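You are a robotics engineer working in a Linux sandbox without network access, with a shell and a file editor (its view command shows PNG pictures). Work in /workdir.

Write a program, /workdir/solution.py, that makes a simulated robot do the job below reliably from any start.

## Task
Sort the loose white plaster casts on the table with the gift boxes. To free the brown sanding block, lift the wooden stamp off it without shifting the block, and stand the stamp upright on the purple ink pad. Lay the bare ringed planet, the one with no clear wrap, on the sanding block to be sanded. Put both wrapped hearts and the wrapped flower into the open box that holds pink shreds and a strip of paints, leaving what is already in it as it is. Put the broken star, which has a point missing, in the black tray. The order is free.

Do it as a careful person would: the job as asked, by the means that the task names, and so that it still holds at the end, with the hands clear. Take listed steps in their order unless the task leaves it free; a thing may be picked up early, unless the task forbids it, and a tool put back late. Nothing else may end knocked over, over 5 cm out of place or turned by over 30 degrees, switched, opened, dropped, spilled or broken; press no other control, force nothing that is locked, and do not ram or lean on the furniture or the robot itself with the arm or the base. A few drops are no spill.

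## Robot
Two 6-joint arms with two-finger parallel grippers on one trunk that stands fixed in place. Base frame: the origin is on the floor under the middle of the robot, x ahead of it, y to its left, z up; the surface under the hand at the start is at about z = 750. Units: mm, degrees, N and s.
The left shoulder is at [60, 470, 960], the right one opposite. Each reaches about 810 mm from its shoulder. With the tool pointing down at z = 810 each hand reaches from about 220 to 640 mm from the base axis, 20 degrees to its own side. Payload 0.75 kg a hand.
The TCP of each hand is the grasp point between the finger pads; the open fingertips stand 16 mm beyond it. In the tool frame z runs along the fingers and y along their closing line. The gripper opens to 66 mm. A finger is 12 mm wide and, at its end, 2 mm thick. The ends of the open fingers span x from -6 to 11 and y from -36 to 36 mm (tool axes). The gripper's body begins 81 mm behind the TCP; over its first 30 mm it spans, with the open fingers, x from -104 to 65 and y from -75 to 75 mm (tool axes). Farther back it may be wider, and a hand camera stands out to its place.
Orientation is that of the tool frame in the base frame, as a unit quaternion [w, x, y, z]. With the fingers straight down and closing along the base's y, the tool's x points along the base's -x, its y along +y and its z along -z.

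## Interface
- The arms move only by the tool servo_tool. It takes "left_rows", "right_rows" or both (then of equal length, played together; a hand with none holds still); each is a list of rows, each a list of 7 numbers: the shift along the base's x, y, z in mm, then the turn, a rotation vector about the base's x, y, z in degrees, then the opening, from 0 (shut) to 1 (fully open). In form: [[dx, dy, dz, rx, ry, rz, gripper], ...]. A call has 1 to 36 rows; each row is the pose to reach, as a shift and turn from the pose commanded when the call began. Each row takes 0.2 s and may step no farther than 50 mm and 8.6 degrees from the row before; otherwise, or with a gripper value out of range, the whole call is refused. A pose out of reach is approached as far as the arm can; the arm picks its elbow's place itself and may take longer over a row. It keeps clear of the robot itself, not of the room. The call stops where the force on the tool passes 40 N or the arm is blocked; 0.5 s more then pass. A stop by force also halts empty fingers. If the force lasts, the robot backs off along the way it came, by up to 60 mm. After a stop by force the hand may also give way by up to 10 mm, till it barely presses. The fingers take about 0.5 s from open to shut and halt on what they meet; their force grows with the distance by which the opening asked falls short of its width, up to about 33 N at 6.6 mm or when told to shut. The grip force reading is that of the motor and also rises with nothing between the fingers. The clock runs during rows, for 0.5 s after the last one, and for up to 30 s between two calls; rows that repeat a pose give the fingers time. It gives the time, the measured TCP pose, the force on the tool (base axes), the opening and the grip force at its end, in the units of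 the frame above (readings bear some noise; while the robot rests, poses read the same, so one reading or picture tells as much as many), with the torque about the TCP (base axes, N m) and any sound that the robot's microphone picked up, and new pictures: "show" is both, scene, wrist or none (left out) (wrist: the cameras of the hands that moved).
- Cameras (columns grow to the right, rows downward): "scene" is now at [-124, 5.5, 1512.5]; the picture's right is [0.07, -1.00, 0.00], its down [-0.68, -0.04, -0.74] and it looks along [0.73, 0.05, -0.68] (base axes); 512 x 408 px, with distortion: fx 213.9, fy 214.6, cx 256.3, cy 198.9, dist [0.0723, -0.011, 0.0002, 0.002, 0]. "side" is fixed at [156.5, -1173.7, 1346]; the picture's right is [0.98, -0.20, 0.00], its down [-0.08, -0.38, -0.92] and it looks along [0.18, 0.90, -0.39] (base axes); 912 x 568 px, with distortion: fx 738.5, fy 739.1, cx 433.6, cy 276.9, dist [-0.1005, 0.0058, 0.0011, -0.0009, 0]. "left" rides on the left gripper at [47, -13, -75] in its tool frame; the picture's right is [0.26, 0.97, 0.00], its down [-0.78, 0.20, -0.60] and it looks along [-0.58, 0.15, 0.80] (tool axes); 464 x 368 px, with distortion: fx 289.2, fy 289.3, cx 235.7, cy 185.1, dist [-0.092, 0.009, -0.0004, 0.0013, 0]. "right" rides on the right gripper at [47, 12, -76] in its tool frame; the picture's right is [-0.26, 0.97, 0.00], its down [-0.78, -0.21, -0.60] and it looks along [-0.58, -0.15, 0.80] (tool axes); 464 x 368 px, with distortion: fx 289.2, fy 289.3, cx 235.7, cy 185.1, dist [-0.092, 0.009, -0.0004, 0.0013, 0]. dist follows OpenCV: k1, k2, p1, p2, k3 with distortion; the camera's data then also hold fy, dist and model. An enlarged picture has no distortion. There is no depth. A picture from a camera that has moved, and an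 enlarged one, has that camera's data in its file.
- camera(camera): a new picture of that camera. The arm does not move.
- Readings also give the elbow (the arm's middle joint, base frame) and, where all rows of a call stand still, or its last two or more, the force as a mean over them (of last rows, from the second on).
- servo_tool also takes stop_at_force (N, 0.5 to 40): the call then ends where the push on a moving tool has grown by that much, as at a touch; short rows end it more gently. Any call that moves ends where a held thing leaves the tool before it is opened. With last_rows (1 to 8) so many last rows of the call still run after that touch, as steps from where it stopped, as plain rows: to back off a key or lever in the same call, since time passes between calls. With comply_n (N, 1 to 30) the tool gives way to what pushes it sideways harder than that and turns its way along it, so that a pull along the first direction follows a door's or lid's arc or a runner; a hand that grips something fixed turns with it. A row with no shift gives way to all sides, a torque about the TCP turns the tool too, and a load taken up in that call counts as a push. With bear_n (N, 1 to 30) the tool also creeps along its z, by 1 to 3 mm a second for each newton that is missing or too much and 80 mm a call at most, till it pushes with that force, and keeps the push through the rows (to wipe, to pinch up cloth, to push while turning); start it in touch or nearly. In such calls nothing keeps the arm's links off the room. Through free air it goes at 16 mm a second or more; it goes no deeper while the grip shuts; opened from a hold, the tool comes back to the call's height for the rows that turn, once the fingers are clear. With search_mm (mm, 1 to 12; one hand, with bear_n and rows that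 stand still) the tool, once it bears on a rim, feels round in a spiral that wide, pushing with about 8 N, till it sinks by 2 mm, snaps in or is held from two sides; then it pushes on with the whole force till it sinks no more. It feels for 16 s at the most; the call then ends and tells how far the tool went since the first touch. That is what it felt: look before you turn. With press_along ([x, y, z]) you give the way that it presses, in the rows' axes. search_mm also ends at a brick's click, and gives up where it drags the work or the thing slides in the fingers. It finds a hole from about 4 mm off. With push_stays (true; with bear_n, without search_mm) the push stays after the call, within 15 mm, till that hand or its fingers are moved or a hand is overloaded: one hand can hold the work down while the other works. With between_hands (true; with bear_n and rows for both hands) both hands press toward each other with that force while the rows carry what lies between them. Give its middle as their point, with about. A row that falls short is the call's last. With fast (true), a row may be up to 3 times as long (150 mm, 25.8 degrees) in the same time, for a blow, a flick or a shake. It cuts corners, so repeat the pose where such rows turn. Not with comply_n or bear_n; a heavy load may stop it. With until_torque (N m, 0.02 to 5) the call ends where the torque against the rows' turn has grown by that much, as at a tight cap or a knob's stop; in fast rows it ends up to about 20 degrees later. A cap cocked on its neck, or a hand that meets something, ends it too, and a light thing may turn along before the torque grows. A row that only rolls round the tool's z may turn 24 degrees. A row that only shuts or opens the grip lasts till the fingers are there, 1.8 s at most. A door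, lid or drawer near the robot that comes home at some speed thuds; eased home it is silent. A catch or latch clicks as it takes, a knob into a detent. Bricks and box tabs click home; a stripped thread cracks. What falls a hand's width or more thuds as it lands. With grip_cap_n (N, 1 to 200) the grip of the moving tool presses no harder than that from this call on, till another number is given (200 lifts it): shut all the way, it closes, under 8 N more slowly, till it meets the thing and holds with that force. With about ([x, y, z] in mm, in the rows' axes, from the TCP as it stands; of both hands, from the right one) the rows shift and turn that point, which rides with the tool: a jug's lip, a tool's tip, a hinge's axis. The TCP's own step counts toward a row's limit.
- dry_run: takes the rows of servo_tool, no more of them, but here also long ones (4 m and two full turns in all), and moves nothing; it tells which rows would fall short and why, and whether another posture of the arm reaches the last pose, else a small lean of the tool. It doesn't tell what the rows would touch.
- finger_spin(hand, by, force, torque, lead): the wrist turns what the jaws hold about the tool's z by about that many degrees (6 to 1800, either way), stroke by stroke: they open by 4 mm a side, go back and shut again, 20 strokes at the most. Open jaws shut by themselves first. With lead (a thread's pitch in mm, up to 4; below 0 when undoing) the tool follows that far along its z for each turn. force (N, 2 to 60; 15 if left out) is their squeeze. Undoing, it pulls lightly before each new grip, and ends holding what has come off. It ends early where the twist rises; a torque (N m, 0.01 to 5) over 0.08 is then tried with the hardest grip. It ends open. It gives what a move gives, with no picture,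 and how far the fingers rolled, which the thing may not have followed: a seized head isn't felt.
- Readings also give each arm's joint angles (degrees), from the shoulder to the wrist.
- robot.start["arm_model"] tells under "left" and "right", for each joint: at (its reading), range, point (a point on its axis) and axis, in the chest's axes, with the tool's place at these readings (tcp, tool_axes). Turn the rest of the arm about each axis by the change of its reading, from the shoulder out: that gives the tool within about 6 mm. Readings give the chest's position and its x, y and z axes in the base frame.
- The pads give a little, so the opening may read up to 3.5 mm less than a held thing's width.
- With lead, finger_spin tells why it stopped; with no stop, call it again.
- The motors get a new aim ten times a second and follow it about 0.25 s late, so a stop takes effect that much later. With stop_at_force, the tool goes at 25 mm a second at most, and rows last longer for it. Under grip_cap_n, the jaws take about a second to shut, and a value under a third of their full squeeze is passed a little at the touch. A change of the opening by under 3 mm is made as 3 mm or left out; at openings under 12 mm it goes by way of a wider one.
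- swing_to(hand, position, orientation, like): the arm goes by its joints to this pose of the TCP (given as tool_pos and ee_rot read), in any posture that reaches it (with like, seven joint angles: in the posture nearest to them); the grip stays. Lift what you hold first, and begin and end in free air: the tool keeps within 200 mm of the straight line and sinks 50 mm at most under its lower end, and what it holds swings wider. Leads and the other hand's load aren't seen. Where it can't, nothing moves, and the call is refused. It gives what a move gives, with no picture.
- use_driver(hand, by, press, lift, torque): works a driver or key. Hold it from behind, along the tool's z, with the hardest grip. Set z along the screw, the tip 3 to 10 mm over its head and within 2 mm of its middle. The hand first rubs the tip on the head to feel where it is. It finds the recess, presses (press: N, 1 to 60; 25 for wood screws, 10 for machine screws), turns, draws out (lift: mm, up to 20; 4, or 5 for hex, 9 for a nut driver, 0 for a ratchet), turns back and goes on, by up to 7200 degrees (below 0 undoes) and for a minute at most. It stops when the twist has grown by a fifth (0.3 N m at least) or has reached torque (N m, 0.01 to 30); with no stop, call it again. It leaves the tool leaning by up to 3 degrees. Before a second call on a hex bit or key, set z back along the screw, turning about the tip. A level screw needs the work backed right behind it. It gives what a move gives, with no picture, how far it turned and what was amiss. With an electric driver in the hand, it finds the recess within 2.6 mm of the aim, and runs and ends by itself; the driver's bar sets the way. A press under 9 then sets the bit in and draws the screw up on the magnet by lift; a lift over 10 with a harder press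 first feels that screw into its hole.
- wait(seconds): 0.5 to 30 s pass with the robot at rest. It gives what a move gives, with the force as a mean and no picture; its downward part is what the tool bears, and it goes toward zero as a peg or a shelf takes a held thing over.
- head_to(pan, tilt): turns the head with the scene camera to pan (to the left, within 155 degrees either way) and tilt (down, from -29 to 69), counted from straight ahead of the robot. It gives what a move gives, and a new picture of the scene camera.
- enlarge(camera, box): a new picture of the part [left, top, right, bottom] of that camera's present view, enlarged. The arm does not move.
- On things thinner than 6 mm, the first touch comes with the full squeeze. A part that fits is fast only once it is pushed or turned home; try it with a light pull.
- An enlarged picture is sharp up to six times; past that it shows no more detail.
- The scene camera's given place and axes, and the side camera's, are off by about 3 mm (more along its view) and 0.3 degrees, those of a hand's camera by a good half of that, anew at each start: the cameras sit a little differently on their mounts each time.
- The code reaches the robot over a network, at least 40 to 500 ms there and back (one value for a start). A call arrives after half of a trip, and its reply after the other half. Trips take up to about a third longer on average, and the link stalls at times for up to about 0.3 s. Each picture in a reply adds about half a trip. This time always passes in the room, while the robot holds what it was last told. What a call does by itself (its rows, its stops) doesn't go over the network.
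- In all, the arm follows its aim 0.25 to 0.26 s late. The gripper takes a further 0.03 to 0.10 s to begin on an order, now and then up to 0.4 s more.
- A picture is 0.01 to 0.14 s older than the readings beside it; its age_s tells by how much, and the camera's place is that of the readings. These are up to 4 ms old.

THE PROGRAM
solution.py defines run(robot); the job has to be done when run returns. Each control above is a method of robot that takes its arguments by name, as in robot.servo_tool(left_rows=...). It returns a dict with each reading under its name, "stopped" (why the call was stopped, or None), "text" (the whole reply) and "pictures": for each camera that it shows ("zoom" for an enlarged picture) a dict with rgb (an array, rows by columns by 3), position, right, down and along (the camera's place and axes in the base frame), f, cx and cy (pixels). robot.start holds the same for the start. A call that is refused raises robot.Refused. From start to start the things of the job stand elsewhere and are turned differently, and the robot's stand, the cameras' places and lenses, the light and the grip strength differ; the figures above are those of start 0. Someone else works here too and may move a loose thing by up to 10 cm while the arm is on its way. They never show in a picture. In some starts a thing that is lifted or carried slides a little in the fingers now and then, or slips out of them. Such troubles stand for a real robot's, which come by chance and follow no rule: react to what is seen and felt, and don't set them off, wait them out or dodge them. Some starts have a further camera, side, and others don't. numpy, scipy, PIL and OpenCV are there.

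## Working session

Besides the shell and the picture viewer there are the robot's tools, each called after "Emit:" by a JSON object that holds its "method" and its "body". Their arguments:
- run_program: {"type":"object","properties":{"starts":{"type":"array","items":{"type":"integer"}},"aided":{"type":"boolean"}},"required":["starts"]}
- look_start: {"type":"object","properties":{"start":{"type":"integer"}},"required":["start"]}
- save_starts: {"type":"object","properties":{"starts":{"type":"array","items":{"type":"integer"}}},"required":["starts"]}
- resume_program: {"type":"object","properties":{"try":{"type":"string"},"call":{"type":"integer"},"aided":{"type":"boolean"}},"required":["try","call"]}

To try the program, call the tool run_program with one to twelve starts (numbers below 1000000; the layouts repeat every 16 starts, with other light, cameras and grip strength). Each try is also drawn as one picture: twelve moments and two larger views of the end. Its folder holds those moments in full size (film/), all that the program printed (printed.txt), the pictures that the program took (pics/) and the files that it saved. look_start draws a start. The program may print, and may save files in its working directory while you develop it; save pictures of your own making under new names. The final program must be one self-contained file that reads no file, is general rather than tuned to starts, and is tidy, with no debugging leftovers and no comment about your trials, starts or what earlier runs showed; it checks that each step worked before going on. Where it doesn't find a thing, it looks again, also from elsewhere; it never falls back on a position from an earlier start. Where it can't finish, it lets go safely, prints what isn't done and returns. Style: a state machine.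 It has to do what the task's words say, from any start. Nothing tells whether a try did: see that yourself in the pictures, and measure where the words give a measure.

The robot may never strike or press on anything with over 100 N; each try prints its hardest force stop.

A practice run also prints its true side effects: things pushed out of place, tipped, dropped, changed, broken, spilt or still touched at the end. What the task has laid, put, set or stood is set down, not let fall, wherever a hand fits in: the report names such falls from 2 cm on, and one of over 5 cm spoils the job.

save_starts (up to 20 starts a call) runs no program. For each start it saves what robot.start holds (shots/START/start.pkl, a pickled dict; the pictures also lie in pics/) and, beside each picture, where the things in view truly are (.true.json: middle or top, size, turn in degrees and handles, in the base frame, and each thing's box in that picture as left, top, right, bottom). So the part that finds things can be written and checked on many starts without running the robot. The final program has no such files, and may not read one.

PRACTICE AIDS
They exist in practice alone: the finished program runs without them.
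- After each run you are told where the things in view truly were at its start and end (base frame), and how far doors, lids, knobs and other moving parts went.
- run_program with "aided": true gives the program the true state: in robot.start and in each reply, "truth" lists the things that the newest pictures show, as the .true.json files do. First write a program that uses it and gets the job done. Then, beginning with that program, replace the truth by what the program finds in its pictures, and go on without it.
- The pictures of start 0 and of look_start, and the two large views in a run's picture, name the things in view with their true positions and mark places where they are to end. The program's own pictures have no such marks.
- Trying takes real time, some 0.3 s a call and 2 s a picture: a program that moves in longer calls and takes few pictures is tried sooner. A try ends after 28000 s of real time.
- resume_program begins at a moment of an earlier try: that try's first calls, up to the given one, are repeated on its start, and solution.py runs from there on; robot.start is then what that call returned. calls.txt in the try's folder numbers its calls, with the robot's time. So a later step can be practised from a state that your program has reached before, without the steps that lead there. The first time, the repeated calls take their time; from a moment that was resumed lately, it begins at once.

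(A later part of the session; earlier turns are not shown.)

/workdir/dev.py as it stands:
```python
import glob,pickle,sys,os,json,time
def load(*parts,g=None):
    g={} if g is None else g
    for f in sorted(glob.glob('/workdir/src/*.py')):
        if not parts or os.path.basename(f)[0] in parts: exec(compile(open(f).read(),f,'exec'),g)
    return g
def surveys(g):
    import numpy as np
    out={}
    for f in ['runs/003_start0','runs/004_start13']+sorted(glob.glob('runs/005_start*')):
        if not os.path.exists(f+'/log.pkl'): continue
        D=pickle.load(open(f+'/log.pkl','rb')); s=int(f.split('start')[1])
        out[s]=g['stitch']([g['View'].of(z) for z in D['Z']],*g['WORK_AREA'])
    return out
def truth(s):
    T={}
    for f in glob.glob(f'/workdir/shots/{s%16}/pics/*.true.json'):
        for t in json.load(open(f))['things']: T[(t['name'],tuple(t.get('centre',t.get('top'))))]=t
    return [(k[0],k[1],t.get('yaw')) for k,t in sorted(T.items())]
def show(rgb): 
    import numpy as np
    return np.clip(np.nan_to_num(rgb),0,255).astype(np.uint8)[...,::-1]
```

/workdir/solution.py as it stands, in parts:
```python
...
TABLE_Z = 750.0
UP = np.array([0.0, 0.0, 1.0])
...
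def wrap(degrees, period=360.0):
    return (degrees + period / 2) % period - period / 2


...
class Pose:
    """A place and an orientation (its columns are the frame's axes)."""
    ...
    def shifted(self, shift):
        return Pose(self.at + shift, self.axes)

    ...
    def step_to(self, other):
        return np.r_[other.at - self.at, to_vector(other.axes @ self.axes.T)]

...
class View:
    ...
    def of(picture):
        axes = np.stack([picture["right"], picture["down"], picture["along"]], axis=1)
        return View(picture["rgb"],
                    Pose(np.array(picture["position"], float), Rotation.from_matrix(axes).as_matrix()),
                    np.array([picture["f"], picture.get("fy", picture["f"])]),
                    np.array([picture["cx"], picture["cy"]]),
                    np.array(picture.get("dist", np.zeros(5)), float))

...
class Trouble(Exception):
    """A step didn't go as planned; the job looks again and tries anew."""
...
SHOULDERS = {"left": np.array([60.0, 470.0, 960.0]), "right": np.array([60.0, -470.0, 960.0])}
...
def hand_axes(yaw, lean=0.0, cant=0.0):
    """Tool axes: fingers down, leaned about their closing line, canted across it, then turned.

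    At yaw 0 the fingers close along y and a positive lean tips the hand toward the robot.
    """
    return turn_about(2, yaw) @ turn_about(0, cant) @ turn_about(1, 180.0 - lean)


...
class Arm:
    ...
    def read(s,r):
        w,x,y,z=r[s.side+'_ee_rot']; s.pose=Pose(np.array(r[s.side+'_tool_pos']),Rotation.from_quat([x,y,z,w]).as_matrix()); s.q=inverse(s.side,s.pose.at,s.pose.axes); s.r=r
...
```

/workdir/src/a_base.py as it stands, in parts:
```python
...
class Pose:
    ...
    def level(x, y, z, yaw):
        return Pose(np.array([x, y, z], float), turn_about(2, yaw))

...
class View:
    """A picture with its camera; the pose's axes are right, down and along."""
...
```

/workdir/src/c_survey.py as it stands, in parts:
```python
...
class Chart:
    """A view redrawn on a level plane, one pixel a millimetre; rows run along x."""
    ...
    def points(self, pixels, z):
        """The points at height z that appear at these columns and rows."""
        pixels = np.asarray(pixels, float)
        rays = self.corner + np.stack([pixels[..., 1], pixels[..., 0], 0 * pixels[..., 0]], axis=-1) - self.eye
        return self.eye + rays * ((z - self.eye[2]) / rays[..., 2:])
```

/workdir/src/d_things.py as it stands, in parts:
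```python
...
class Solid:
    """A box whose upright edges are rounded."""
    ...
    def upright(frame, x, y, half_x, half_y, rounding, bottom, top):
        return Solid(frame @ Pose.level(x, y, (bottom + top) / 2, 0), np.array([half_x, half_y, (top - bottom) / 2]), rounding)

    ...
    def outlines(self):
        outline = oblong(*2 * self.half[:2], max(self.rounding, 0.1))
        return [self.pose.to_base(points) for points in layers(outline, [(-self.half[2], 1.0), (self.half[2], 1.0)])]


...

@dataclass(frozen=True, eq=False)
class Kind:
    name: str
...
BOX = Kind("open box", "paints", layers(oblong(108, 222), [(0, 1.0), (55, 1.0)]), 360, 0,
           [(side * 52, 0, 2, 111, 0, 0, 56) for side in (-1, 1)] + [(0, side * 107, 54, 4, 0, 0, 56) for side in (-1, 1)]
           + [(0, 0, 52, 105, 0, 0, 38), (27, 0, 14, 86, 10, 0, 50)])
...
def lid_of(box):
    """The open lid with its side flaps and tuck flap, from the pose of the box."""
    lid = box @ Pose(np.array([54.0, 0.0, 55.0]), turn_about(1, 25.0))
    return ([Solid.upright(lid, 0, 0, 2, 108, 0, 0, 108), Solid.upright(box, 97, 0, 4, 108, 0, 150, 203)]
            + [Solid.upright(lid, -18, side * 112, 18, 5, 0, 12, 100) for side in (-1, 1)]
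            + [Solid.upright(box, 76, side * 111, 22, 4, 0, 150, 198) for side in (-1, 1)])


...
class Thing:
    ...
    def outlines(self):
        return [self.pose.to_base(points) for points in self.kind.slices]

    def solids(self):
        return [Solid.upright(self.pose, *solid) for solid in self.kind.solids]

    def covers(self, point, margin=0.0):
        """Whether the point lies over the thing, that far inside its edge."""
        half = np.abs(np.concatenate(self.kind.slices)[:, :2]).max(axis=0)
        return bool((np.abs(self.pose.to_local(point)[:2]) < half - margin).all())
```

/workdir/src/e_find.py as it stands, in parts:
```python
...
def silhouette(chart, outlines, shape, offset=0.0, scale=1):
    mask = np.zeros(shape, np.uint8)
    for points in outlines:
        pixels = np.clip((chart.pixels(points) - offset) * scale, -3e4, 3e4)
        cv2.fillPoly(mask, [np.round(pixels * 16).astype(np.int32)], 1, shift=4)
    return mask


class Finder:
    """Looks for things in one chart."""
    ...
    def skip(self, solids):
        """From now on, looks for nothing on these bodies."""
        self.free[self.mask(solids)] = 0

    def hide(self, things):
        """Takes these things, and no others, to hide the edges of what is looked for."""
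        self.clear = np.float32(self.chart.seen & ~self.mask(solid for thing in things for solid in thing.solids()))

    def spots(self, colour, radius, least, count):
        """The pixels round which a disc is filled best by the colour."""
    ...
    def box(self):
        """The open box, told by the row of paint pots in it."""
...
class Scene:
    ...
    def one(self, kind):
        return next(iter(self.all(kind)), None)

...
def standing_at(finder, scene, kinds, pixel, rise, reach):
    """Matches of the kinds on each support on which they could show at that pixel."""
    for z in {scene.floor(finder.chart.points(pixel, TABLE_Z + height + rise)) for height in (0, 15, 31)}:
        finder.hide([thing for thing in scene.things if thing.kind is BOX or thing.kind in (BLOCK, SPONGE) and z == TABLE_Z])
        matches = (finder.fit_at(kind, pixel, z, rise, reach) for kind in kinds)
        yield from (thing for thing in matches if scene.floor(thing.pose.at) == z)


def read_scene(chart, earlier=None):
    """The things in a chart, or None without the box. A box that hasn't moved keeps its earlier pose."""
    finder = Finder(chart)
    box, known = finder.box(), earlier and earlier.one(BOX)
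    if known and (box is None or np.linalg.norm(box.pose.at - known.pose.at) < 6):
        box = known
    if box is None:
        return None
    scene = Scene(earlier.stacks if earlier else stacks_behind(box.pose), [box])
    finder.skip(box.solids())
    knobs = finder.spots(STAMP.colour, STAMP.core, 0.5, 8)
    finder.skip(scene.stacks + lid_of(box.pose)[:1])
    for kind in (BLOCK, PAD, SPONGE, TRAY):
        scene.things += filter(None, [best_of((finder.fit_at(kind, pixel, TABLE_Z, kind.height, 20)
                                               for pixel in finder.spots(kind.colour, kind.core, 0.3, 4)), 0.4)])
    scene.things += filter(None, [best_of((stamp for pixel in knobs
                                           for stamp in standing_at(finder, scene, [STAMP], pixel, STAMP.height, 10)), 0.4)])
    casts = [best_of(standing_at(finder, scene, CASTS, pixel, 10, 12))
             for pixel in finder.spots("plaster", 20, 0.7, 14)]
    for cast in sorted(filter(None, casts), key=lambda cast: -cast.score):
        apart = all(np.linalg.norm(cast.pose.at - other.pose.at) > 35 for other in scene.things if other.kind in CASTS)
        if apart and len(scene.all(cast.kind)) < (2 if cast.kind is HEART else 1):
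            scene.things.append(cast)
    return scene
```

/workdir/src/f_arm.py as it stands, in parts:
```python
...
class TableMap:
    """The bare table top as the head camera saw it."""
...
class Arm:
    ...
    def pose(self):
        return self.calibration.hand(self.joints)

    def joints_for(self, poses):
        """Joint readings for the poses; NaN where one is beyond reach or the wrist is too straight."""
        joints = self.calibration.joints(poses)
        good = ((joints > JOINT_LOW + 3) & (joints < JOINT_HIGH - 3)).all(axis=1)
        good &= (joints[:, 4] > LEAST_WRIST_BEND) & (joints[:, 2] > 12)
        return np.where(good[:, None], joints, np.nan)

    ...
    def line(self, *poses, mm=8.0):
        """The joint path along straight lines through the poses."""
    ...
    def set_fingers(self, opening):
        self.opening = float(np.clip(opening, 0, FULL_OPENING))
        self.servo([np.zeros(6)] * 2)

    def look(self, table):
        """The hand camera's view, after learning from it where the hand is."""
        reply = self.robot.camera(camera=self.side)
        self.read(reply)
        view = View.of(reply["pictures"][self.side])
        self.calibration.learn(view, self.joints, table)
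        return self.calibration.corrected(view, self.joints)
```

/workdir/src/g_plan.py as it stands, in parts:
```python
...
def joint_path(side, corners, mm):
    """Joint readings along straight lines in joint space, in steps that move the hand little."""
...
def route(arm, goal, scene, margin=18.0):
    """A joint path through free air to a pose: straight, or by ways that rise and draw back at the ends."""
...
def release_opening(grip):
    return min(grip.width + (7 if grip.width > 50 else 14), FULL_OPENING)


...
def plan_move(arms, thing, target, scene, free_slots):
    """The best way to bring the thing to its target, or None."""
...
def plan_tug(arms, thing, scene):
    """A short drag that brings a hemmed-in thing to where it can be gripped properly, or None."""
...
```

View /workdir/start0/pics/000_scene.png

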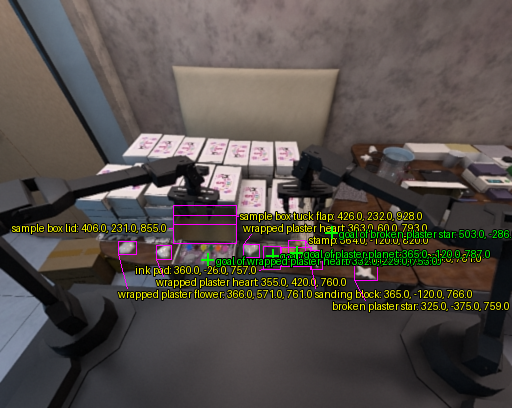

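View /workdir/start0/pics/000_side.png

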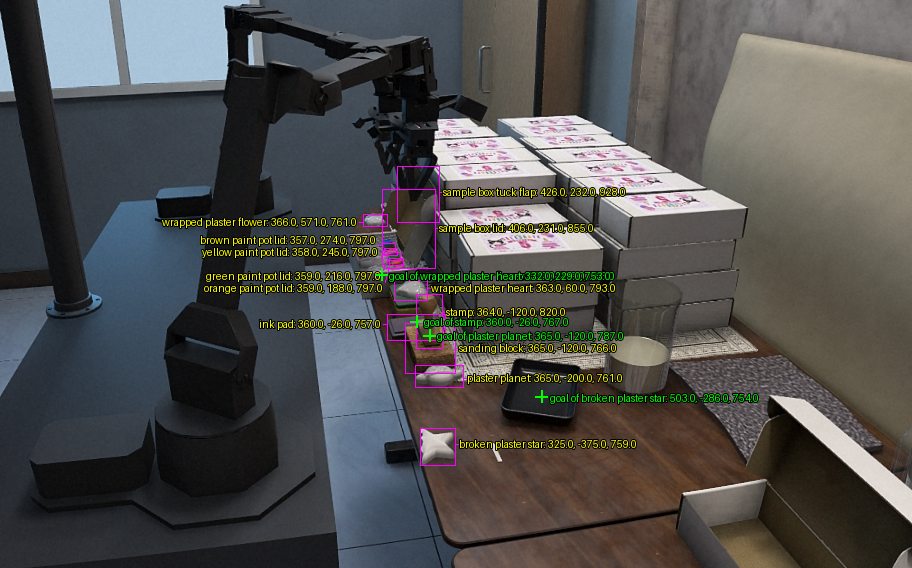

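```bash
cd /workdir; sed -n '/^def run/,$p' solution.py | head -90; cat runs/005_start16/calls.txt | head -50; ls runs/005_start16 runs/005_start16/film
```

```text
def run(robot):
    log=[]; arms=[Arm(robot,s,log) for s in ('left','right')]
    for a,sg in zip(arms,(1,-1)):
        a.swing(Pose(np.array([min(a.pose.at[0],320),a.pose.at[1],1080]),hand_axes(0)),gain=.6)
        a.swing(Pose(np.array([290,520*sg,1080]),hand_axes(0)),gain=.6)
    r=robot.head_to(pan=0,tilt=55); sc=r['pictures']['scene']
    Z=tiles(robot,View.of(sc))
    r=robot.camera(camera='scene'); truth=r['truth']+robot.start['truth']
    box=np.array([t['top'] for t in truth if t['name']=='sample box'][0]); wall=box[0]+104
    rng=np.random.default_rng(int(box[0]+box[1]))
    for a,y in zip(arms,(box[1]+240,box[1]-520)):
        for yaw,lean,dx,z in ((0,-5,-100,940),(50,10,-125,900),(-50,10,-125,900),(95*(1 if a.side=='left' else -1),0,-110,890)):
            a.swing(Pose(np.array([max(wall+dx,290),y,z]),hand_axes(yaw,lean)),show='wrist',gain=.6,tag='cal')
        if robot.start['pictures']['scene']['f']<215:
            c=np.array([wall-100,y,880]); a.swing(Pose(c,hand_axes(0,15)),gain=.6)
            for k in range(5):
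                t=Pose(c+rng.uniform(-12,12,3),hand_axes(0,15))
                a.swing(t,mm=5,gain=.6,tag='first')
                for i in range(2): a.swing(t,mm=2,gain=.6,tag='again%d'%i)
            for k in range(3):
                r=robot.wait(seconds=0.7); a.read(r); log.append(dict(side=a.side,tag='wait',q=a.q,r=r))
        a.swing(Pose(np.array([290,y,1080]),hand_axes(0)),gain=.6)
    pickle.dump(dict(log=log,Z=Z,sc=sc,truth=truth,start={k:v for k,v in robot.start.items() if k!='pictures'}),open('log.pkl','wb'))
1 1.4 s servo_tool
2 5.5 s servo_tool
3 6.9 s servo_tool
4 11.5 s servo_tool
5 13.5 s servo_tool
6 14.7 s head_to
7 14.9 s enlarge
8 15.1 s enlarge
9 15.2 s enlarge
10 15.4 s enlarge
11 15.5 s camera
12 17.8 s servo_tool
13 20.9 s servo_tool
14 25.6 s servo_tool
15 26.6 s servo_tool
16 31.4 s servo_tool
17 34.3 s servo_tool
18 39.1 s servo_tool
19 42.6 s servo_tool
20 45.6 s servo_tool
21 50.3 s servo_tool
22 51.3 s servo_tool
23 54.2 s servo_tool
24 59.0 s servo_tool
runs/005_start16:
calls.txt
film
film.png
log.pkl
pics
printed.txt
solution.py

runs/005_start16/film:
00_0s.png
01_5s.png
02_12s.png
03_15s.png
04_16s.png
05_21s.png
06_27s.png
07_34s.png
08_43s.png
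09_50s.png
10_59s.png
11_59s.png
```

```bash
cd /workdir; cat > src/h_job.py <<'EOF'
# --------------------------------------------------------------------------
# The job
# --------------------------------------------------------------------------

ERRANDS = ((STAR, TRAY), (HEART, BOX), (STAMP, PAD), (PLANET, BLOCK), (FLOWER, BOX))
WANTED = {HEART: 2, FLOWER: 1, STAR: 1, PLANET: 1, STAMP: 1}
PARKED = {side: Pose(np.array([290.0, y, 1080.0]), hand_axes(0)) for side, y in (("left", 520.0), ("right", -520.0))}
MOST_TROUBLES = 12
PRESS = 2.0


def is_placed(thing, target):
    return target.kind is not BOX and thing.pose.at[2] > TABLE_Z and target.covers(thing.pose.at, 12)


class Job:
    """A state machine: each state is a method that returns the next one."""

    def __init__(self, robot):
        self.robot = robot
        self.arms = [Arm(robot, side) for side in SHOULDERS]
        self.scene = self.table = self.move = None
        self.boxed = {}
        self.holding = False
        self.troubles = 0

    def run(self):
        state = self.begin
        while state:
            try:
                state = state()
            except (Trouble, self.robot.Refused) as trouble:
                print(f"{state.__name__}: {trouble}")
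                self.troubles += 1
                state = self.recover if state != self.recover and self.troubles < 2 * MOST_TROUBLES else self.finish

    def begin(self):
        for arm in self.arms:
            x, y, _ = arm.pose.at
            above = Pose(np.array([min(x, 320.0), y, PARKED[arm.side].at[2]]), hand_axes(0))
            arm.run(joint_path(arm.side, [arm.joints, *arm.joints_for([above, PARKED[arm.side]])], 28))
        self.robot.head_to(pan=0, tilt=HEAD_TILT)
        return self.survey

    def survey(self):
        view = survey(self.robot, *WORK_AREA)
        scene = read_scene(Chart.of(view, *WORK_AREA, TABLE_Z + 10), self.scene)
        if scene is None:
            raise Trouble("the open box isn't in sight")
        first, self.scene, self.table = self.scene is None, scene, TableMap(view, scene)
        debug_scene(self, view)  # DEBUG
        return self.calibrate if first else self.choose

    def calibrate(self):
        x, y, _ = self.scene.one(BOX).pose.at
        for arm, across, outward in zip(self.arms, (y + 240, y - 520), (95, -95)):
            for yaw, lean, ahead, z in ((0, -5, 4, 940), (50, 10, -21, 900), (-50, 10, -21, 900), (outward, 0, -6, 890)):
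                arm.run(route(arm, Pose(np.array([max(x + ahead, 290), across, z]), hand_axes(yaw, lean)), self.scene))
                arm.look(self.table)
            arm.run(route(arm, PARKED[arm.side], self.scene))
        return self.choose

    def errands(self):
        """The things in sight that aren't where they belong, each with its target."""
        for kind, target in ((kind, self.scene.one(target)) for kind, target in ERRANDS):
            for thing in sorted(self.scene.all(kind), key=lambda thing: -thing.pose.at[2]):
                if target and not is_placed(thing, target):
                    yield thing, target

    def choose(self):
        if self.troubles >= MOST_TROUBLES:
            return self.finish
        free_slots = [slot for slot in BOX_SLOTS if slot not in self.boxed]
        stamp = self.scene.one(STAMP)
        for thing, target in self.errands():
            if target.kind is BLOCK and (stamp is None or target.covers(stamp.pose.at)):
                continue
            self.move = (plan_move(self.arms, thing, target, self.scene, free_slots)
                         or plan_tug(self.arms, thing, self.scene))
            if self.move:
                debug_move(self)  # DEBUG
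                return self.approach
        return self.finish

    def approach(self):
        arm = self.move.arm
        arm.set_fingers(self.move.grip.opening)
        arm.run(route(arm, self.move.grasp @ HOVER, self.scene))
        return self.aim

    def aim(self):
        arm, thing = self.move.arm, self.move.thing
        view = arm.look(self.table)
        finder = Finder(Chart.of(view, thing.pose.at[:2] - 110, thing.pose.at[:2] + 110, thing.pose.at[2] + 10))
        finder.hide([other for other in self.scene.things if other.kind is BOX
                     or other.kind in (BLOCK, SPONGE) and thing.pose.at[2] == TABLE_Z])
        found = finder.fit(thing, 12, 12)
        debug_aim(self, view, finder, found)  # DEBUG
        if found.score < 0.35:
            raise Trouble(f"the {thing.kind.name} isn't where it was")
        self.scene.things[self.scene.things.index(thing)] = found
        self.move = replace(self.move, thing=found)
        return self.grasp

    def grasp(self):
        move, arm = self.move, self.move.arm
        arm.run(arm.line(move.grasp @ Pose(HOVER.at * 0.4, HOVER.axes)))
        arm.run(arm.line(move.grasp, mm=5))
        debug_at(arm, move.grasp, "down")  # DEBUG
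        if (arm.pose.at - move.grasp.at)[2] > 6:
            raise Trouble(f"the fingers didn't get down round the {move.thing.kind.name}")
        arm.set_fingers(0)
        debug_at(arm, move.grasp, "shut")  # DEBUG
        if abs(arm.gap - move.grip.width) > 9:
            raise Trouble(f"the fingers missed the {move.thing.kind.name}")
        self.holding = True
        return self.carry

    def carry(self):
        move, arm = self.move, self.move.arm
        if move.way:
            lifted = move.thing.pose.shifted(UP * (move.way[0].at[2] - move.thing.pose.at[2]))
            arm.run(arm.line(*[pose @ move.hold for pose in [lifted, *move.way[1:]]], mm=12))
            debug_at(arm, move.way[-1] @ move.hold, "carried", "wrist")  # DEBUG
        if abs(arm.gap - move.grip.width) > 9:
            raise Trouble(f"the {move.thing.kind.name} has slipped")
        return self.set_down

    def set_down(self):
        move, arm = self.move, self.move.arm
        end = move.goal.pose.shifted(-UP * (PRESS if move.way else -1.0)) @ move.hold
        arm.run(arm.line(end, mm=5))
        debug_at(arm, end, "set", "wrist")  # DEBUG
        arm.set_fingers(release_opening(move.grip) if move.way else move.grip.opening)
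        self.holding = False
        if move.goal.slot is not None:
            self.boxed[move.goal.slot] = move.thing.kind
        self.scene.things[self.scene.things.index(move.thing)] = replace(move.thing, pose=move.goal.pose)
        return self.withdraw

    def withdraw(self):
        arm = self.move.arm
        arm.run(arm.line(arm.pose @ Pose(np.array([0.0, 0.0, -45.0]), np.eye(3))))
        arm.run(route(arm, PARKED[arm.side], self.scene))
        self.move = None
        return self.survey

    def recover(self):
        if self.move is None:
            return self.survey
        arm = self.move.arm
        arm.set_fingers(self.move.grip.opening)
        self.holding = False
        return self.withdraw

    def finish(self):
        for thing, target in self.errands():
            print(f"Not done: the {thing.kind.name} isn't at the {target.kind.name}.")
        print("boxed", {slot: kind.name for slot, kind in self.boxed.items()})  # DEBUG
        return None


def run(robot):
    Job(robot).run()
EOF
cat > src/z_debug.py <<'EOF'
np.set_printoptions(precision=1, suppress=True, linewidth=200)
COUNT = itertools.count()


def debug_draw(chart, things, name, scale=1):
    image = np.ascontiguousarray(np.clip(chart.rgb, 0, 255).astype(np.uint8)[..., ::-1])
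    image = cv2.resize(image, None, fx=scale, fy=scale, interpolation=cv2.INTER_CUBIC)
    for thing in things:
        mask = silhouette(chart, thing.outlines(), image.shape[:2], -0.5 + 0.5 / scale, scale)
        cv2.drawContours(image, cv2.findContours(mask, cv2.RETR_EXTERNAL, cv2.CHAIN_APPROX_NONE)[0], -1, (0, 255, 0), 1)
    cv2.imwrite(f"d{next(COUNT):02d}_{name}.jpg", image[::-1, ::-1])


def debug_scene(job, view):
    import pickle
    pickle.dump((view.rgb.astype(np.float16), view.pose.at, view.pose.axes, view.focal, view.centre), open(f"survey{next(COUNT):02d}.pkl", "wb"))
    print("scene:", "; ".join("%s %.0f %.0f %.0f y%.0f s%.2f" % (t.kind.name.split()[-1], *t.pose.at, t.pose.yaw, t.score) for t in job.scene.things))
    debug_draw(Chart.of(view, *WORK_AREA, TABLE_Z + 10), job.scene.things, "scene")


def debug_move(job):
    m = job.move
    g = m.grasp; z = g.axes[:, 2]; yaw = np.degrees(np.arctan2(-g.axes[0, 1], g.axes[1, 1])); q = m.arm.joints_for([g])[0]
    lean = np.degrees(np.arcsin(z @ [np.cos(np.radians(yaw)), np.sin(np.radians(yaw)), 0])); cant = np.degrees(np.arcsin(g.axes[2, 1]))
    w = 'TUG' if not m.way else 'up%d bk%d' % (m.way[0].at[2] - max(m.goal.pose.at[2], m.thing.pose.at[2]), m.way[0].at[0] - m.way[1].at[0])
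    print('MOVE %s: %s y%d l%d c%d q5=%d room%.0f turn%d %s slot %s cost%.0f to %s' % (m.thing.kind.name, m.arm.side, round(yaw), round(lean), round(cant), q[4], m.room, round(wrap(m.goal.pose.yaw - m.thing.pose.yaw)), w, m.goal.slot, m.cost, m.goal.pose.at))


def debug_aim(job, view, finder, found):
    t, arm = job.move.thing, job.move.arm
    print("  aim shift", (found.pose.at - t.pose.at)[:2], "turn %.0f score %.2f" % (wrap(found.pose.yaw - t.pose.yaw), found.score), "pics", arm.calibration.pictures, "cal", arm.calibration.state[:9])
    debug_draw(finder.chart, [found], "aim", 2)


def debug_at(arm, pose, what, show=None):
    print("  %s miss" % what, pose.step_to(arm.pose), "gap %.1f" % arm.gap)
    if show:
        arm.robot.camera(camera=arm.side)
EOF
cat > build.py <<'EOF'
import glob,sys,re
final='final' in sys.argv
parts=[open(f).read().rstrip('\n') for f in sorted(glob.glob('/workdir/src/*.py')) if not (final and 'z_debug' in f)]
text='\n\n\n'.join(parts)+'\n'
if final: text=''.join(l for l in text.splitlines(True) if '# DEBUG' not in l)
open('/workdir/solution.py','w').write(text)
compile(text,'solution.py','exec'); print(len(text.splitlines()),'lines')
EOF
cp solution.py exp4.py; python3 build.py
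```

```text
1280 lines
```

Emit:
{"method": "run_program", "body": {"starts": [0]}}

```text
start 0: the program crashed; ended at 18 s after 16 calls; force stops 0; side effects: none; picture: runs/006_start0/film.png
truly, at the start (base frame, mm): stamp middle [364.0, -120.0, 820.0], turned -90.0 degrees; ink pad middle [360.0, -26.0, 757.0], turned 0.0 degrees; wrapped plaster heart middle [355.0, 420.0, 760.0], turned -169.0 degrees; sample box top [332.0, 229.0, 753.0], turned -88.0 degrees; wrapped plaster flower middle [366.0, 571.0, 761.0], turned -17.0 degrees; wrapped plaster heart middle [363.0, 60.0, 793.0], turned -90.0 degrees; plaster planet middle [365.0, -200.0, 761.0], turned 0.0 degrees; sanding block middle [365.0, -120.0, 766.0], turned -90.0 degrees; broken plaster star middle [325.0, -375.0, 759.0], turned 80.0 degrees; black tray top [503.0, -286.0, 754.0], turned 65.0 degrees; sample box tuck flap middle [426.0, 232.0, 928.0], turned to 59.0 degrees (shut 0.0, open 90.0); sample box lid middle [406.0, 231.0, 855.0], turned to 115.0 degrees (shut 0.0, open 150.0); green paint pot lid middle [359.0, 216.0, 797.0], turned to -0.0 degrees (shut 0.0, open 160.0); yellow paint pot lid middle [358.0, 245.0, 797.0], turned to -0.0 degrees (shut 0.0, open 160.0); orange paint pot lid middle [359.0, 188.0, 797.0], turned to -0.0 degrees (shut 0.0, open 160.0); brown paint pot lid middle [357.0, 274.0, 797.0], turned to -0.0 degrees (shut 0.0, open 160.0)
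truly, at the end (base frame, mm): stamp middle [364.0, -120.0, 820.0], turned -90.0 degrees; ink pad middle [360.0, -26.0, 757.0], turned 0.0 degrees; wrapped plaster heart middle [355.0, 420.0, 760.0], turned -169.0 degrees; sample box top [332.0, 229.0, 753.0], turned -88.0 degrees; wrapped plaster flower middle [366.0, 571.0, 761.0], turned -17.0 degrees; wrapped plaster heart middle [363.0, 60.0, 793.0], turned -90.0 degrees; plaster planet middle [365.0, -200.0, 761.0], turned 0.0 degrees; sanding block middle [365.0, -120.0, 766.0], turned -90.0 degrees; broken plaster star middle [325.0, -375.0, 759.0], turned 80.0 degrees; black tray top [503.0, -286.0, 754.0], turned 65.0 degrees; gift box middle [542.0, 536.0, 948.0], turned 180.0 degrees; blue paint pot lid middle [356.0, 302.0, 796.0], turned to -0.0 degrees (shut 0.0, open 160.0); gift box lid middle [549.0, 529.0, 909.0], turned to -0.0 degrees (shut 0.0, open 150.0); gift box lid middle [542.0, 552.0, 965.0], turned to -0.0 degrees (shut 0.0, open 150.0); gift box lid middle [540.0, 527.0, 852.0], turned to -0.0 degrees (shut 0.0, open 150.0); gift box lid middle [555.0, 409.0, 908.0], turned to -0.0 degrees (shut 0.0, open 150.0)
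truly, parts that move: sample box tuck flap turns from 0 (shut) to 90 (open) degrees: 59 at the start, 59 to 59 on the way, 59 at the end; sample box lid turns from 0 (shut) to 150 (open) degrees: 115 at the start, 115 to 115 on the way, 115 at the end; green paint pot lid turns from 0 (shut) to 160 (open) degrees: -0 at the start, -0 to -0 on the way, -0 at the end; yellow paint pot lid turns from 0 (shut) to 160 (open) degrees: -0 at the start, -0 to -0 on the way, -0 at the end; orange paint pot lid turns from 0 (shut) to 160 (open) degrees: -0 at the start, -0 to -0 on the way, -0 at the end; brown paint pot lid turns from 0 (shut) to 160 (open) degrees: -0 at the start, -0 to -0 on the way, -0 at the end; gift box lid turns from 0 (shut) to 150 (open) degrees: -0 at the start, -0 to -0 on the way, -0 at the end; gift box lid turns from 0 (shut) to 150 (open) degrees: -0 at the start, -0 to -0 on the way, -0 at the end
scene: box 330 229 750 y1 s1.00; block 360 -119 750 y90 s0.90; pad 357 -26 750 y0 s0.86; sponge 362 60 750 y90 s0.79; tray 498 -284 750 y64 s0.51; stamp 360 -119 781 y89 s0.60; heart 355 417 750 y-169 s0.75; flower 368 571 750 y-24 s0.69; heart 364 61 782 y-86 s0.67; planet 362 -200 750 y-3 s0.63
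Traceback (most recent call last):
  File "solution.py", line 1240, in run
    Job(robot).run()
    ~~~~~~~~~~~~~~^^
  File "solution.py", line 1107, in run
    state = state()
  File "solution.py", line 1135, in calibrate
    arm.look(self.table)
    ~~~~~~~~^^^^^^^^^^^^
  File "solution.py", line 836, in look
    self.read(reply)
    ~~~~~~~~~^^^^^^^
  File "solution.py", line 773, in read
    w, x, y, z = reply[self.side + "_ee_rot"]
                 ~~~~~^^^^^^^^^^^^^^^^^^^^^^^
KeyError: 'left_ee_rot'
```

```bash
cd /workdir; python3 - <<'EOF'
import re
s=open('src/f_arm.py').read()
s=s.replace('''        reply = self.robot.camera(camera=self.side)
        self.read(reply)
        view = View.of(reply["pictures"][self.side])
''','''        view = View.of(self.robot.camera(camera=self.side)["pictures"][self.side])
''')
open('src/f_arm.py','w').write(s)
EOF
ls runs/006_start0 runs/006_start0/pics
```

```text
runs/006_start0:
calls.txt
d01_scene.jpg
film
film.png
pics
printed.txt
solution.py
survey00.pkl

runs/006_start0/pics:
000_left.json
000_left.png
000_right.json
000_right.png
000_scene.json
000_scene.png
000_side.json
000_side.png
004_scene.json
004_scene.png
005_scene.json
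005_scene.png
006_zoom.json
006_zoom.png
007_zoom.json
007_zoom.png
008_zoom.json
008_zoom.png
009_zoom.json
009_zoom.png
010_zoom.json
010_zoom.png
011_zoom.json
011_zoom.png
012_zoom.json
012_zoom.png
013_zoom.json
013_zoom.png
014_zoom.json
014_zoom.png
015_zoom.json
015_zoom.png
018_left.json
018_left.png
```

View /workdir/runs/006_start0/d01_scene.jpg

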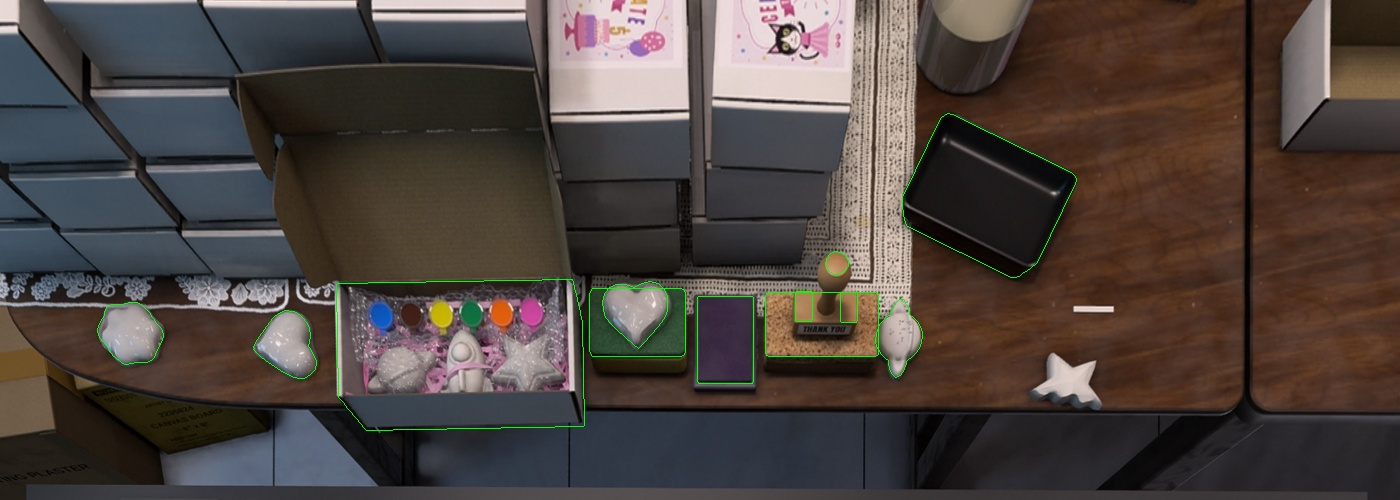

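```bash
cd /workdir; cat >> dev.py <<'EOF'
def view_of(g,f):
    import numpy as np
    rgb,at,axes,focal,centre=pickle.load(open(f,'rb'))
    return g['View'](rgb.astype(np.float32),g['Pose'](at,axes),focal,centre,np.zeros(5))
EOF
cat > t7.py <<'EOF'
from dev import *
load('a','b','c','d','e','f','g',g=globals())
np.set_printoptions(precision=1,suppress=True,linewidth=200)
v=view_of(globals(),sys.argv[1]); ch=Chart.of(v,*WORK_AREA,760)
sc=read_scene(ch); f=Finder(ch); f.skip(sc.one(BOX).solids()+sc.stacks+lid_of(sc.one(BOX).pose)[:1])
for p in f.spots('plaster',20,.4,20):
    print(ch.points(p,760),[(t.kind.name,round(t.score,2)) for t in standing_at(f,sc,CASTS,p,10,12)])
cv2.imwrite('v/a.png',np.vstack([show(ch.rgb)[::-1,::-1],np.repeat((f.shares['plaster']*f.free*255).astype(np.uint8)[::-1,::-1,None],3,2)]))
EOF
python3 t7.py runs/006_start0/survey00.pkl
```

```text
[244. 395. 760.] [('heart', 0.42), ('flower', 0.31), ('broken star', 0.31), ('planet', 0.28)]
[367. 569. 760.] [('heart', 0.53), ('flower', 0.69), ('broken star', 0.33), ('planet', 0.35)]
[388.  66. 760.] [('heart', 0.67), ('flower', 0.4), ('broken star', 0.35), ('planet', 0.39)]
[234. 448. 760.] [('heart', 0.44), ('flower', 0.28), ('broken star', 0.35), ('planet', 0.37)]
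[356. 416. 760.] [('heart', 0.75), ('flower', 0.48), ('broken star', 0.3), ('planet', 0.41)]
[ 620. -611.  760.] [('heart', 0.36), ('flower', 0.29), ('broken star', 0.37), ('planet', 0.45)]
[ 699. -278.  760.] [('heart', 0.28), ('flower', 0.24), ('broken star', 0.23), ('planet', 0.22)]
[ 365. -201.  760.] [('heart', 0.53), ('flower', 0.41), ('broken star', 0.41), ('planet', 0.63)]
[ 582. -196.  760.] [('heart', 0.29), ('flower', 0.23), ('broken star', 0.33), ('planet', 0.28)]
[ 418. -192.  760.] [('heart', 0.32), ('flower', 0.28), ('broken star', 0.35), ('planet', 0.32)]
[ 664. -612.  760.] [('heart', 0.32), ('flower', 0.26), ('broken star', 0.34), ('planet', 0.46)]
[231. 492. 760.] [('heart', 0.28), ('flower', 0.22), ('broken star', 0.34), ('planet', 0.3)]
[ 667. -199.  760.] [('heart', 0.3), ('flower', 0.26), ('broken star', 0.33), ('planet', 0.31)]
[ 511. -183.  760.] [('heart', 0.25), ('flower', 0.2), ('broken star', 0.32), ('planet', 0.24)]
[ 462. -191.  760.] [('heart', 0.31), ('flower', 0.27), ('broken star', 0.29), ('planet', 0.3)]
[ 319. -369.  760.] [('heart', 0.32), ('flower', 0.26), ('broken star', 0.8), ('planet', 0.4)]
[ 625. -185.  760.] [('heart', 0.29), ('flower', 0.19), ('broken star', 0.31), ('planet', 0.26)]
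[225. 355. 760.] [('heart', 0.28), ('flower', 0.2), ('broken star', 0.38), ('planet', 0.33)]
[408. 491. 760.] [('heart', 0.3), ('flower', 0.2), ('broken star', 0.27), ('planet', 0.32)]
[ 551. -164.  760.] [('heart', 0.29), ('flower', 0.19), ('broken star', 0.26), ('planet', 0.19)]
```

View /workdir/v/a.png

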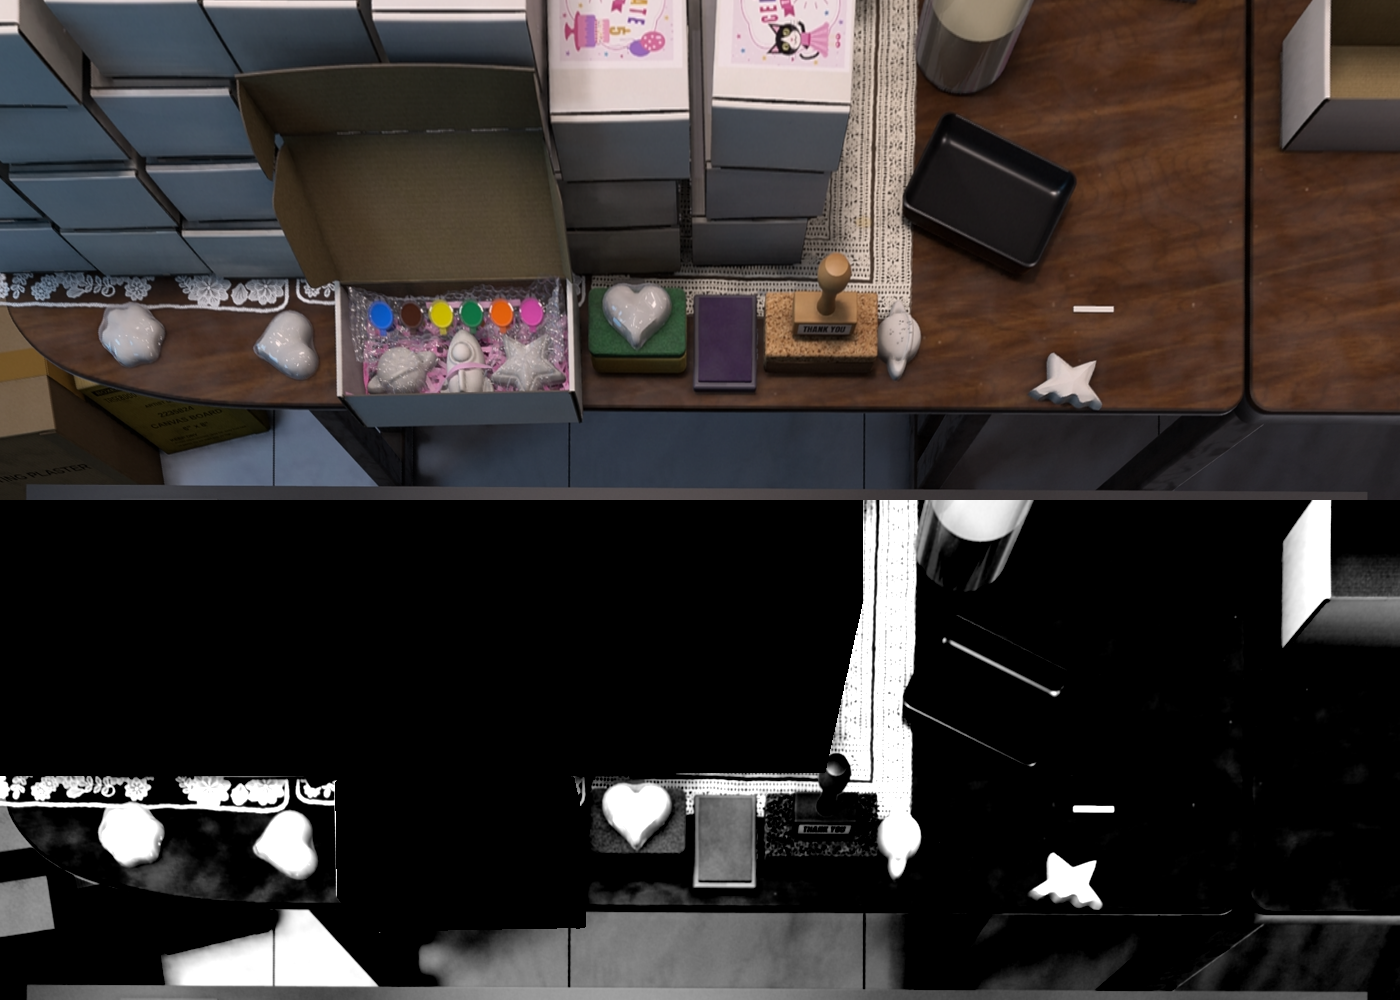

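```bash
cd /workdir; python3 - <<'EOF'
s=open('src/e_find.py').read()
s=s.replace('''    finder.skip(box.solids())
''','''    finder.skip(box.solids() + [before_table(box.pose)])
''').replace('finder.spots("plaster", 20, 0.7, 14)','finder.spots("plaster", 20, 0.65, 22)')
open('src/e_find.py','w').write(s)
s=open('src/d_things.py').read()
s=s.replace('''@dataclass(frozen=True, eq=False)
class Thing:''','''def before_table(box):
    """The gap between the robot and the table, at whose edge the open box stands."""
    return Solid.upright(Pose.level(*box.at, 0.0), -170, 0, 100, 1000, 0, 0, 2)


@dataclass(frozen=True, eq=False)
class Thing:''')
open('src/d_things.py','w').write(s)
s=open('src/h_job.py').read()
s=s.replace('''        view = survey(self.robot, *WORK_AREA)
''','''        area = WORK_AREA
        if self.scene:
            middle = self.scene.one(BOX).pose.at[:2]
            area = middle + [-70, -790], middle + [260, 440]
        view = survey(self.robot, *area)
''')
open('src/h_job.py','w').write(s)
EOF
python3 build.py
```

```text
1287 lines
```

Emit:
{"method": "run_program", "body": {"starts": [0]}}

```text
start 0: the program ran to its end; ended at 291 s after 143 calls; force stops 1, the hardest at 60 N; side effects: broken star on the floor; broken star was dropped, not set down; stock flower was dropped, not set down; wrapped plaster flower was let fall 9 cm into its place; broken plaster star was let fall 74 cm into its place; picture: runs/007_start0/film.png
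truly, at the start (base frame, mm): stamp middle [364.0, -120.0, 820.0], turned -90.0 degrees; ink pad middle [360.0, -26.0, 757.0], turned 0.0 degrees; wrapped plaster heart middle [355.0, 420.0, 760.0], turned -169.0 degrees; sample box top [332.0, 229.0, 753.0], turned -88.0 degrees; wrapped plaster flower middle [366.0, 571.0, 761.0], turned -17.0 degrees; wrapped plaster heart middle [363.0, 60.0, 793.0], turned -90.0 degrees; plaster planet middle [365.0, -200.0, 761.0], turned 0.0 degrees; sanding block middle [365.0, -120.0, 766.0], turned -90.0 degrees; broken plaster star middle [325.0, -375.0, 759.0], turned 80.0 degrees; black tray top [503.0, -286.0, 754.0], turned 65.0 degrees; sample box tuck flap middle [426.0, 232.0, 928.0], turned to 59.0 degrees (shut 0.0, open 90.0); sample box lid middle [406.0, 231.0, 855.0], turned to 115.0 degrees (shut 0.0, open 150.0); green paint pot lid middle [359.0, 216.0, 797.0], turned to -0.0 degrees (shut 0.0, open 160.0); yellow paint pot lid middle [358.0, 245.0, 797.0], turned to -0.0 degrees (shut 0.0, open 160.0); orange paint pot lid middle [359.0, 188.0, 797.0], turned to -0.0 degrees (shut 0.0, open 160.0); brown paint pot lid middle [357.0, 274.0, 797.0], turned to -0.0 degrees (shut 0.0, open 160.0)
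truly, at the end (base frame, mm): stamp middle [357.0, -27.0, 803.0], turned -180.0 degrees; ink pad middle [360.0, -26.0, 757.0], turned 0.0 degrees; wrapped plaster heart middle [306.0, 160.0, 798.0], turned 88.0 degrees; wrapped plaster flower middle [304.0, 214.0, 800.0], turned -158.0 degrees; wrapped plaster heart middle [304.0, 297.0, 799.0], turned -106.0 degrees; plaster planet middle [365.0, -200.0, 761.0], turned 0.0 degrees; sanding block middle [364.0, -122.0, 766.0], turned -90.0 degrees; broken plaster star middle [49.0, -265.0, 9.0], turned 11.0 degrees; black tray top [503.0, -286.0, 754.0], turned 65.0 degrees; gift box lid middle [542.0, 552.0, 965.0], turned to -0.0 degrees (shut 0.0, open 150.0); gift box lid middle [523.0, 635.0, 965.0], turned to -0.0 degrees (shut 0.0, open 150.0); gift box middle [542.0, 536.0, 948.0], turned 180.0 degrees; gift box middle [523.0, 651.0, 948.0], turned -1.0 degrees; gift box lid middle [549.0, 529.0, 909.0], turned to -0.0 degrees (shut 0.0, open 150.0); gift box lid middle [565.0, 395.0, 965.0], turned to -0.0 degrees (shut 0.0, open 150.0); gift box middle [549.0, 545.0, 892.0], turned 2.0 degrees
truly, parts that move: sample box tuck flap turns from 0 (shut) to 90 (open) degrees: 59 at the start, 58.1 to 59 on the way, 58.1 at the end; sample box lid turns from 0 (shut) to 150 (open) degrees: 115 at the start, 115 to 123.1 on the way, 123.1 at the end; green paint pot lid turns from 0 (shut) to 160 (open) degrees: -0 at the start, -0 to -0 on the way, -0 at the end; yellow paint pot lid turns from 0 (shut) to 160 (open) degrees: -0 at the start, -0 to -0 on the way, -0 at the end; orange paint pot lid turns from 0 (shut) to 160 (open) degrees: -0 at the start, -0 to -0 on the way, -0 at the end; brown paint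 pot lid turns from 0 (shut) to 160 (open) degrees: -0 at the start, -0 to -0 on the way, -0 at the end; gift box lid turns from 0 (shut) to 150 (open) degrees: -0 at the start, -0 to -0 on the way, -0 at the end; gift box lid turns from 0 (shut) to 150 (open) degrees: -0 at the start, -0 to -0 on the way, -0 at the end
to [315.3 164.4 792. ]
  aim shift [2.5 0.5] turn 0 score 0.61 pics 5 cal [-0.5 -0.6  0.4  2.2 -1.2  1.3 -1.2 -3.3  1. ]
  down miss [-1.5  0.2  1.3 -0.1  0.2  0.3] gap 65.6
  shut miss [-0.2  1.8  1.3  0.2 -0.1  0.2] gap 54.3
  carried miss [ 1.1  1.4 -0.7  0.3 -0.1 -0.2] gap 54.3
  set miss [-1.2 -0.3  0.7 -0.5 -0.2 -0.3] gap 54.3
scene: box 322 230 750 y-2 s1.00; block 361 -119 750 y90 s0.91; pad 357 -26 750 y0 s0.90; sponge 362 64 750 y-89 s0.96; tray 498 -285 750 y64 s0.51; stamp 360 -120 781 y89 s0.62; flower 368 571 750 y-24 s0.70; planet 362 -200 750 y-3 s0.63
MOVE stamp: right y44 l8 c0 q5=48 room26 turn-90 up16 bk0 slot None cost5 to [357.  -25.8 764.5]
  aim shift [2.3 0.5] turn 0 score 0.36 pics 6 cal [-0.2  0.   0.5  0.   0.7 -2.   0.9  3.2  0.6]
  down miss [ 0.5  1.1  0.9 -0.1  0.1 -0.1] gap 59.9
  shut miss [ 1.7  1.9  1.2  0.5  0.  -0. ] gap 25.4
  carried miss [-0.8 -1.1 -1.9 -0.   0.2  0.2] gap 25.1
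  set miss [-0.8 -0.2  1.8  0.2 -0.3  0.1] gap 25.1
scene: box 322 230 750 y-2 s1.00; block 360 -120 750 y90 s0.96; pad 357 -25 750 y0 s0.75; sponge 362 64 750 y-89 s0.97; tray 498 -285 750 y64 s0.51; flower 368 571 750 y-24 s0.71; planet 362 -199 750 y-3 s0.62
MOVE flower: left y36 l32 c5 q5=23 room11 turn-30 up40 bk15 slot 0.0 cost20 to [305.8 230.4 792. ]
  aim shift [0. 0.] turn 6 score 0.66 pics 6 cal [-0.6 -0.5  0.1  2.2 -0.7  1.2 -1.3 -2.1 -0.7]
  down miss [ 0.5 -3.4  3.8 -0.3 -0.4 -0.8] gap 64.5
  shut miss [ 4.5 -3.9  3.6 -0.3 -0.6 -0.6] gap 52.9
carry: the left arm was stopped: stopped in row 13 (left hand): the held thing left the tool; the commanded pose is now the measured one
scene: box 322 230 750 y-2 s1.00; block 360 -120 750 y90 s0.96; pad 357 -25 750 y0 s0.75; sponge 362 64 750 y-89 s0.97; tray 498 -285 750 y64 s0.51; flower 366 576 750 y13 s0.65; planet 362 -199 750 y-3 s0.62
MOVE flower: left y-47 l24 c5 q5=28 room16 turn-90 up100 bk15 slot 0.0 cost38 to [305.8 230.4 792. ]
  aim shift [-1.   2.5] turn 4 score 0.76 pics 7 cal [-0.4 -0.3 -0.1  2.4 -1.   1.  -1.9 -2.6  0.7]
  down miss [-0.3  2.3  4.1  0.4 -0.3 -0.7] gap 65.9
  shut miss [-1.5 -1.6  3.9  0.4 -0.3 -1.6] gap 50.2
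  carried miss [-2.4 -4.1  0.3  0.2  0.5 -0.5] gap 41.9
carry: the flower has slipped
scene: box 322 230 750 y-2 s1.00; block 360 -120 750 y90 s0.96; pad 357 -25 750 y0 s0.75; sponge 362 64 750 y-89 s0.96; tray 498 -284 750 y64 s0.51; planet 362 -199 750 y-3 s0.63
Not done: the planet isn't at the sanding block.
boxed {64.0: 'heart', -64.0: 'heart'}
```

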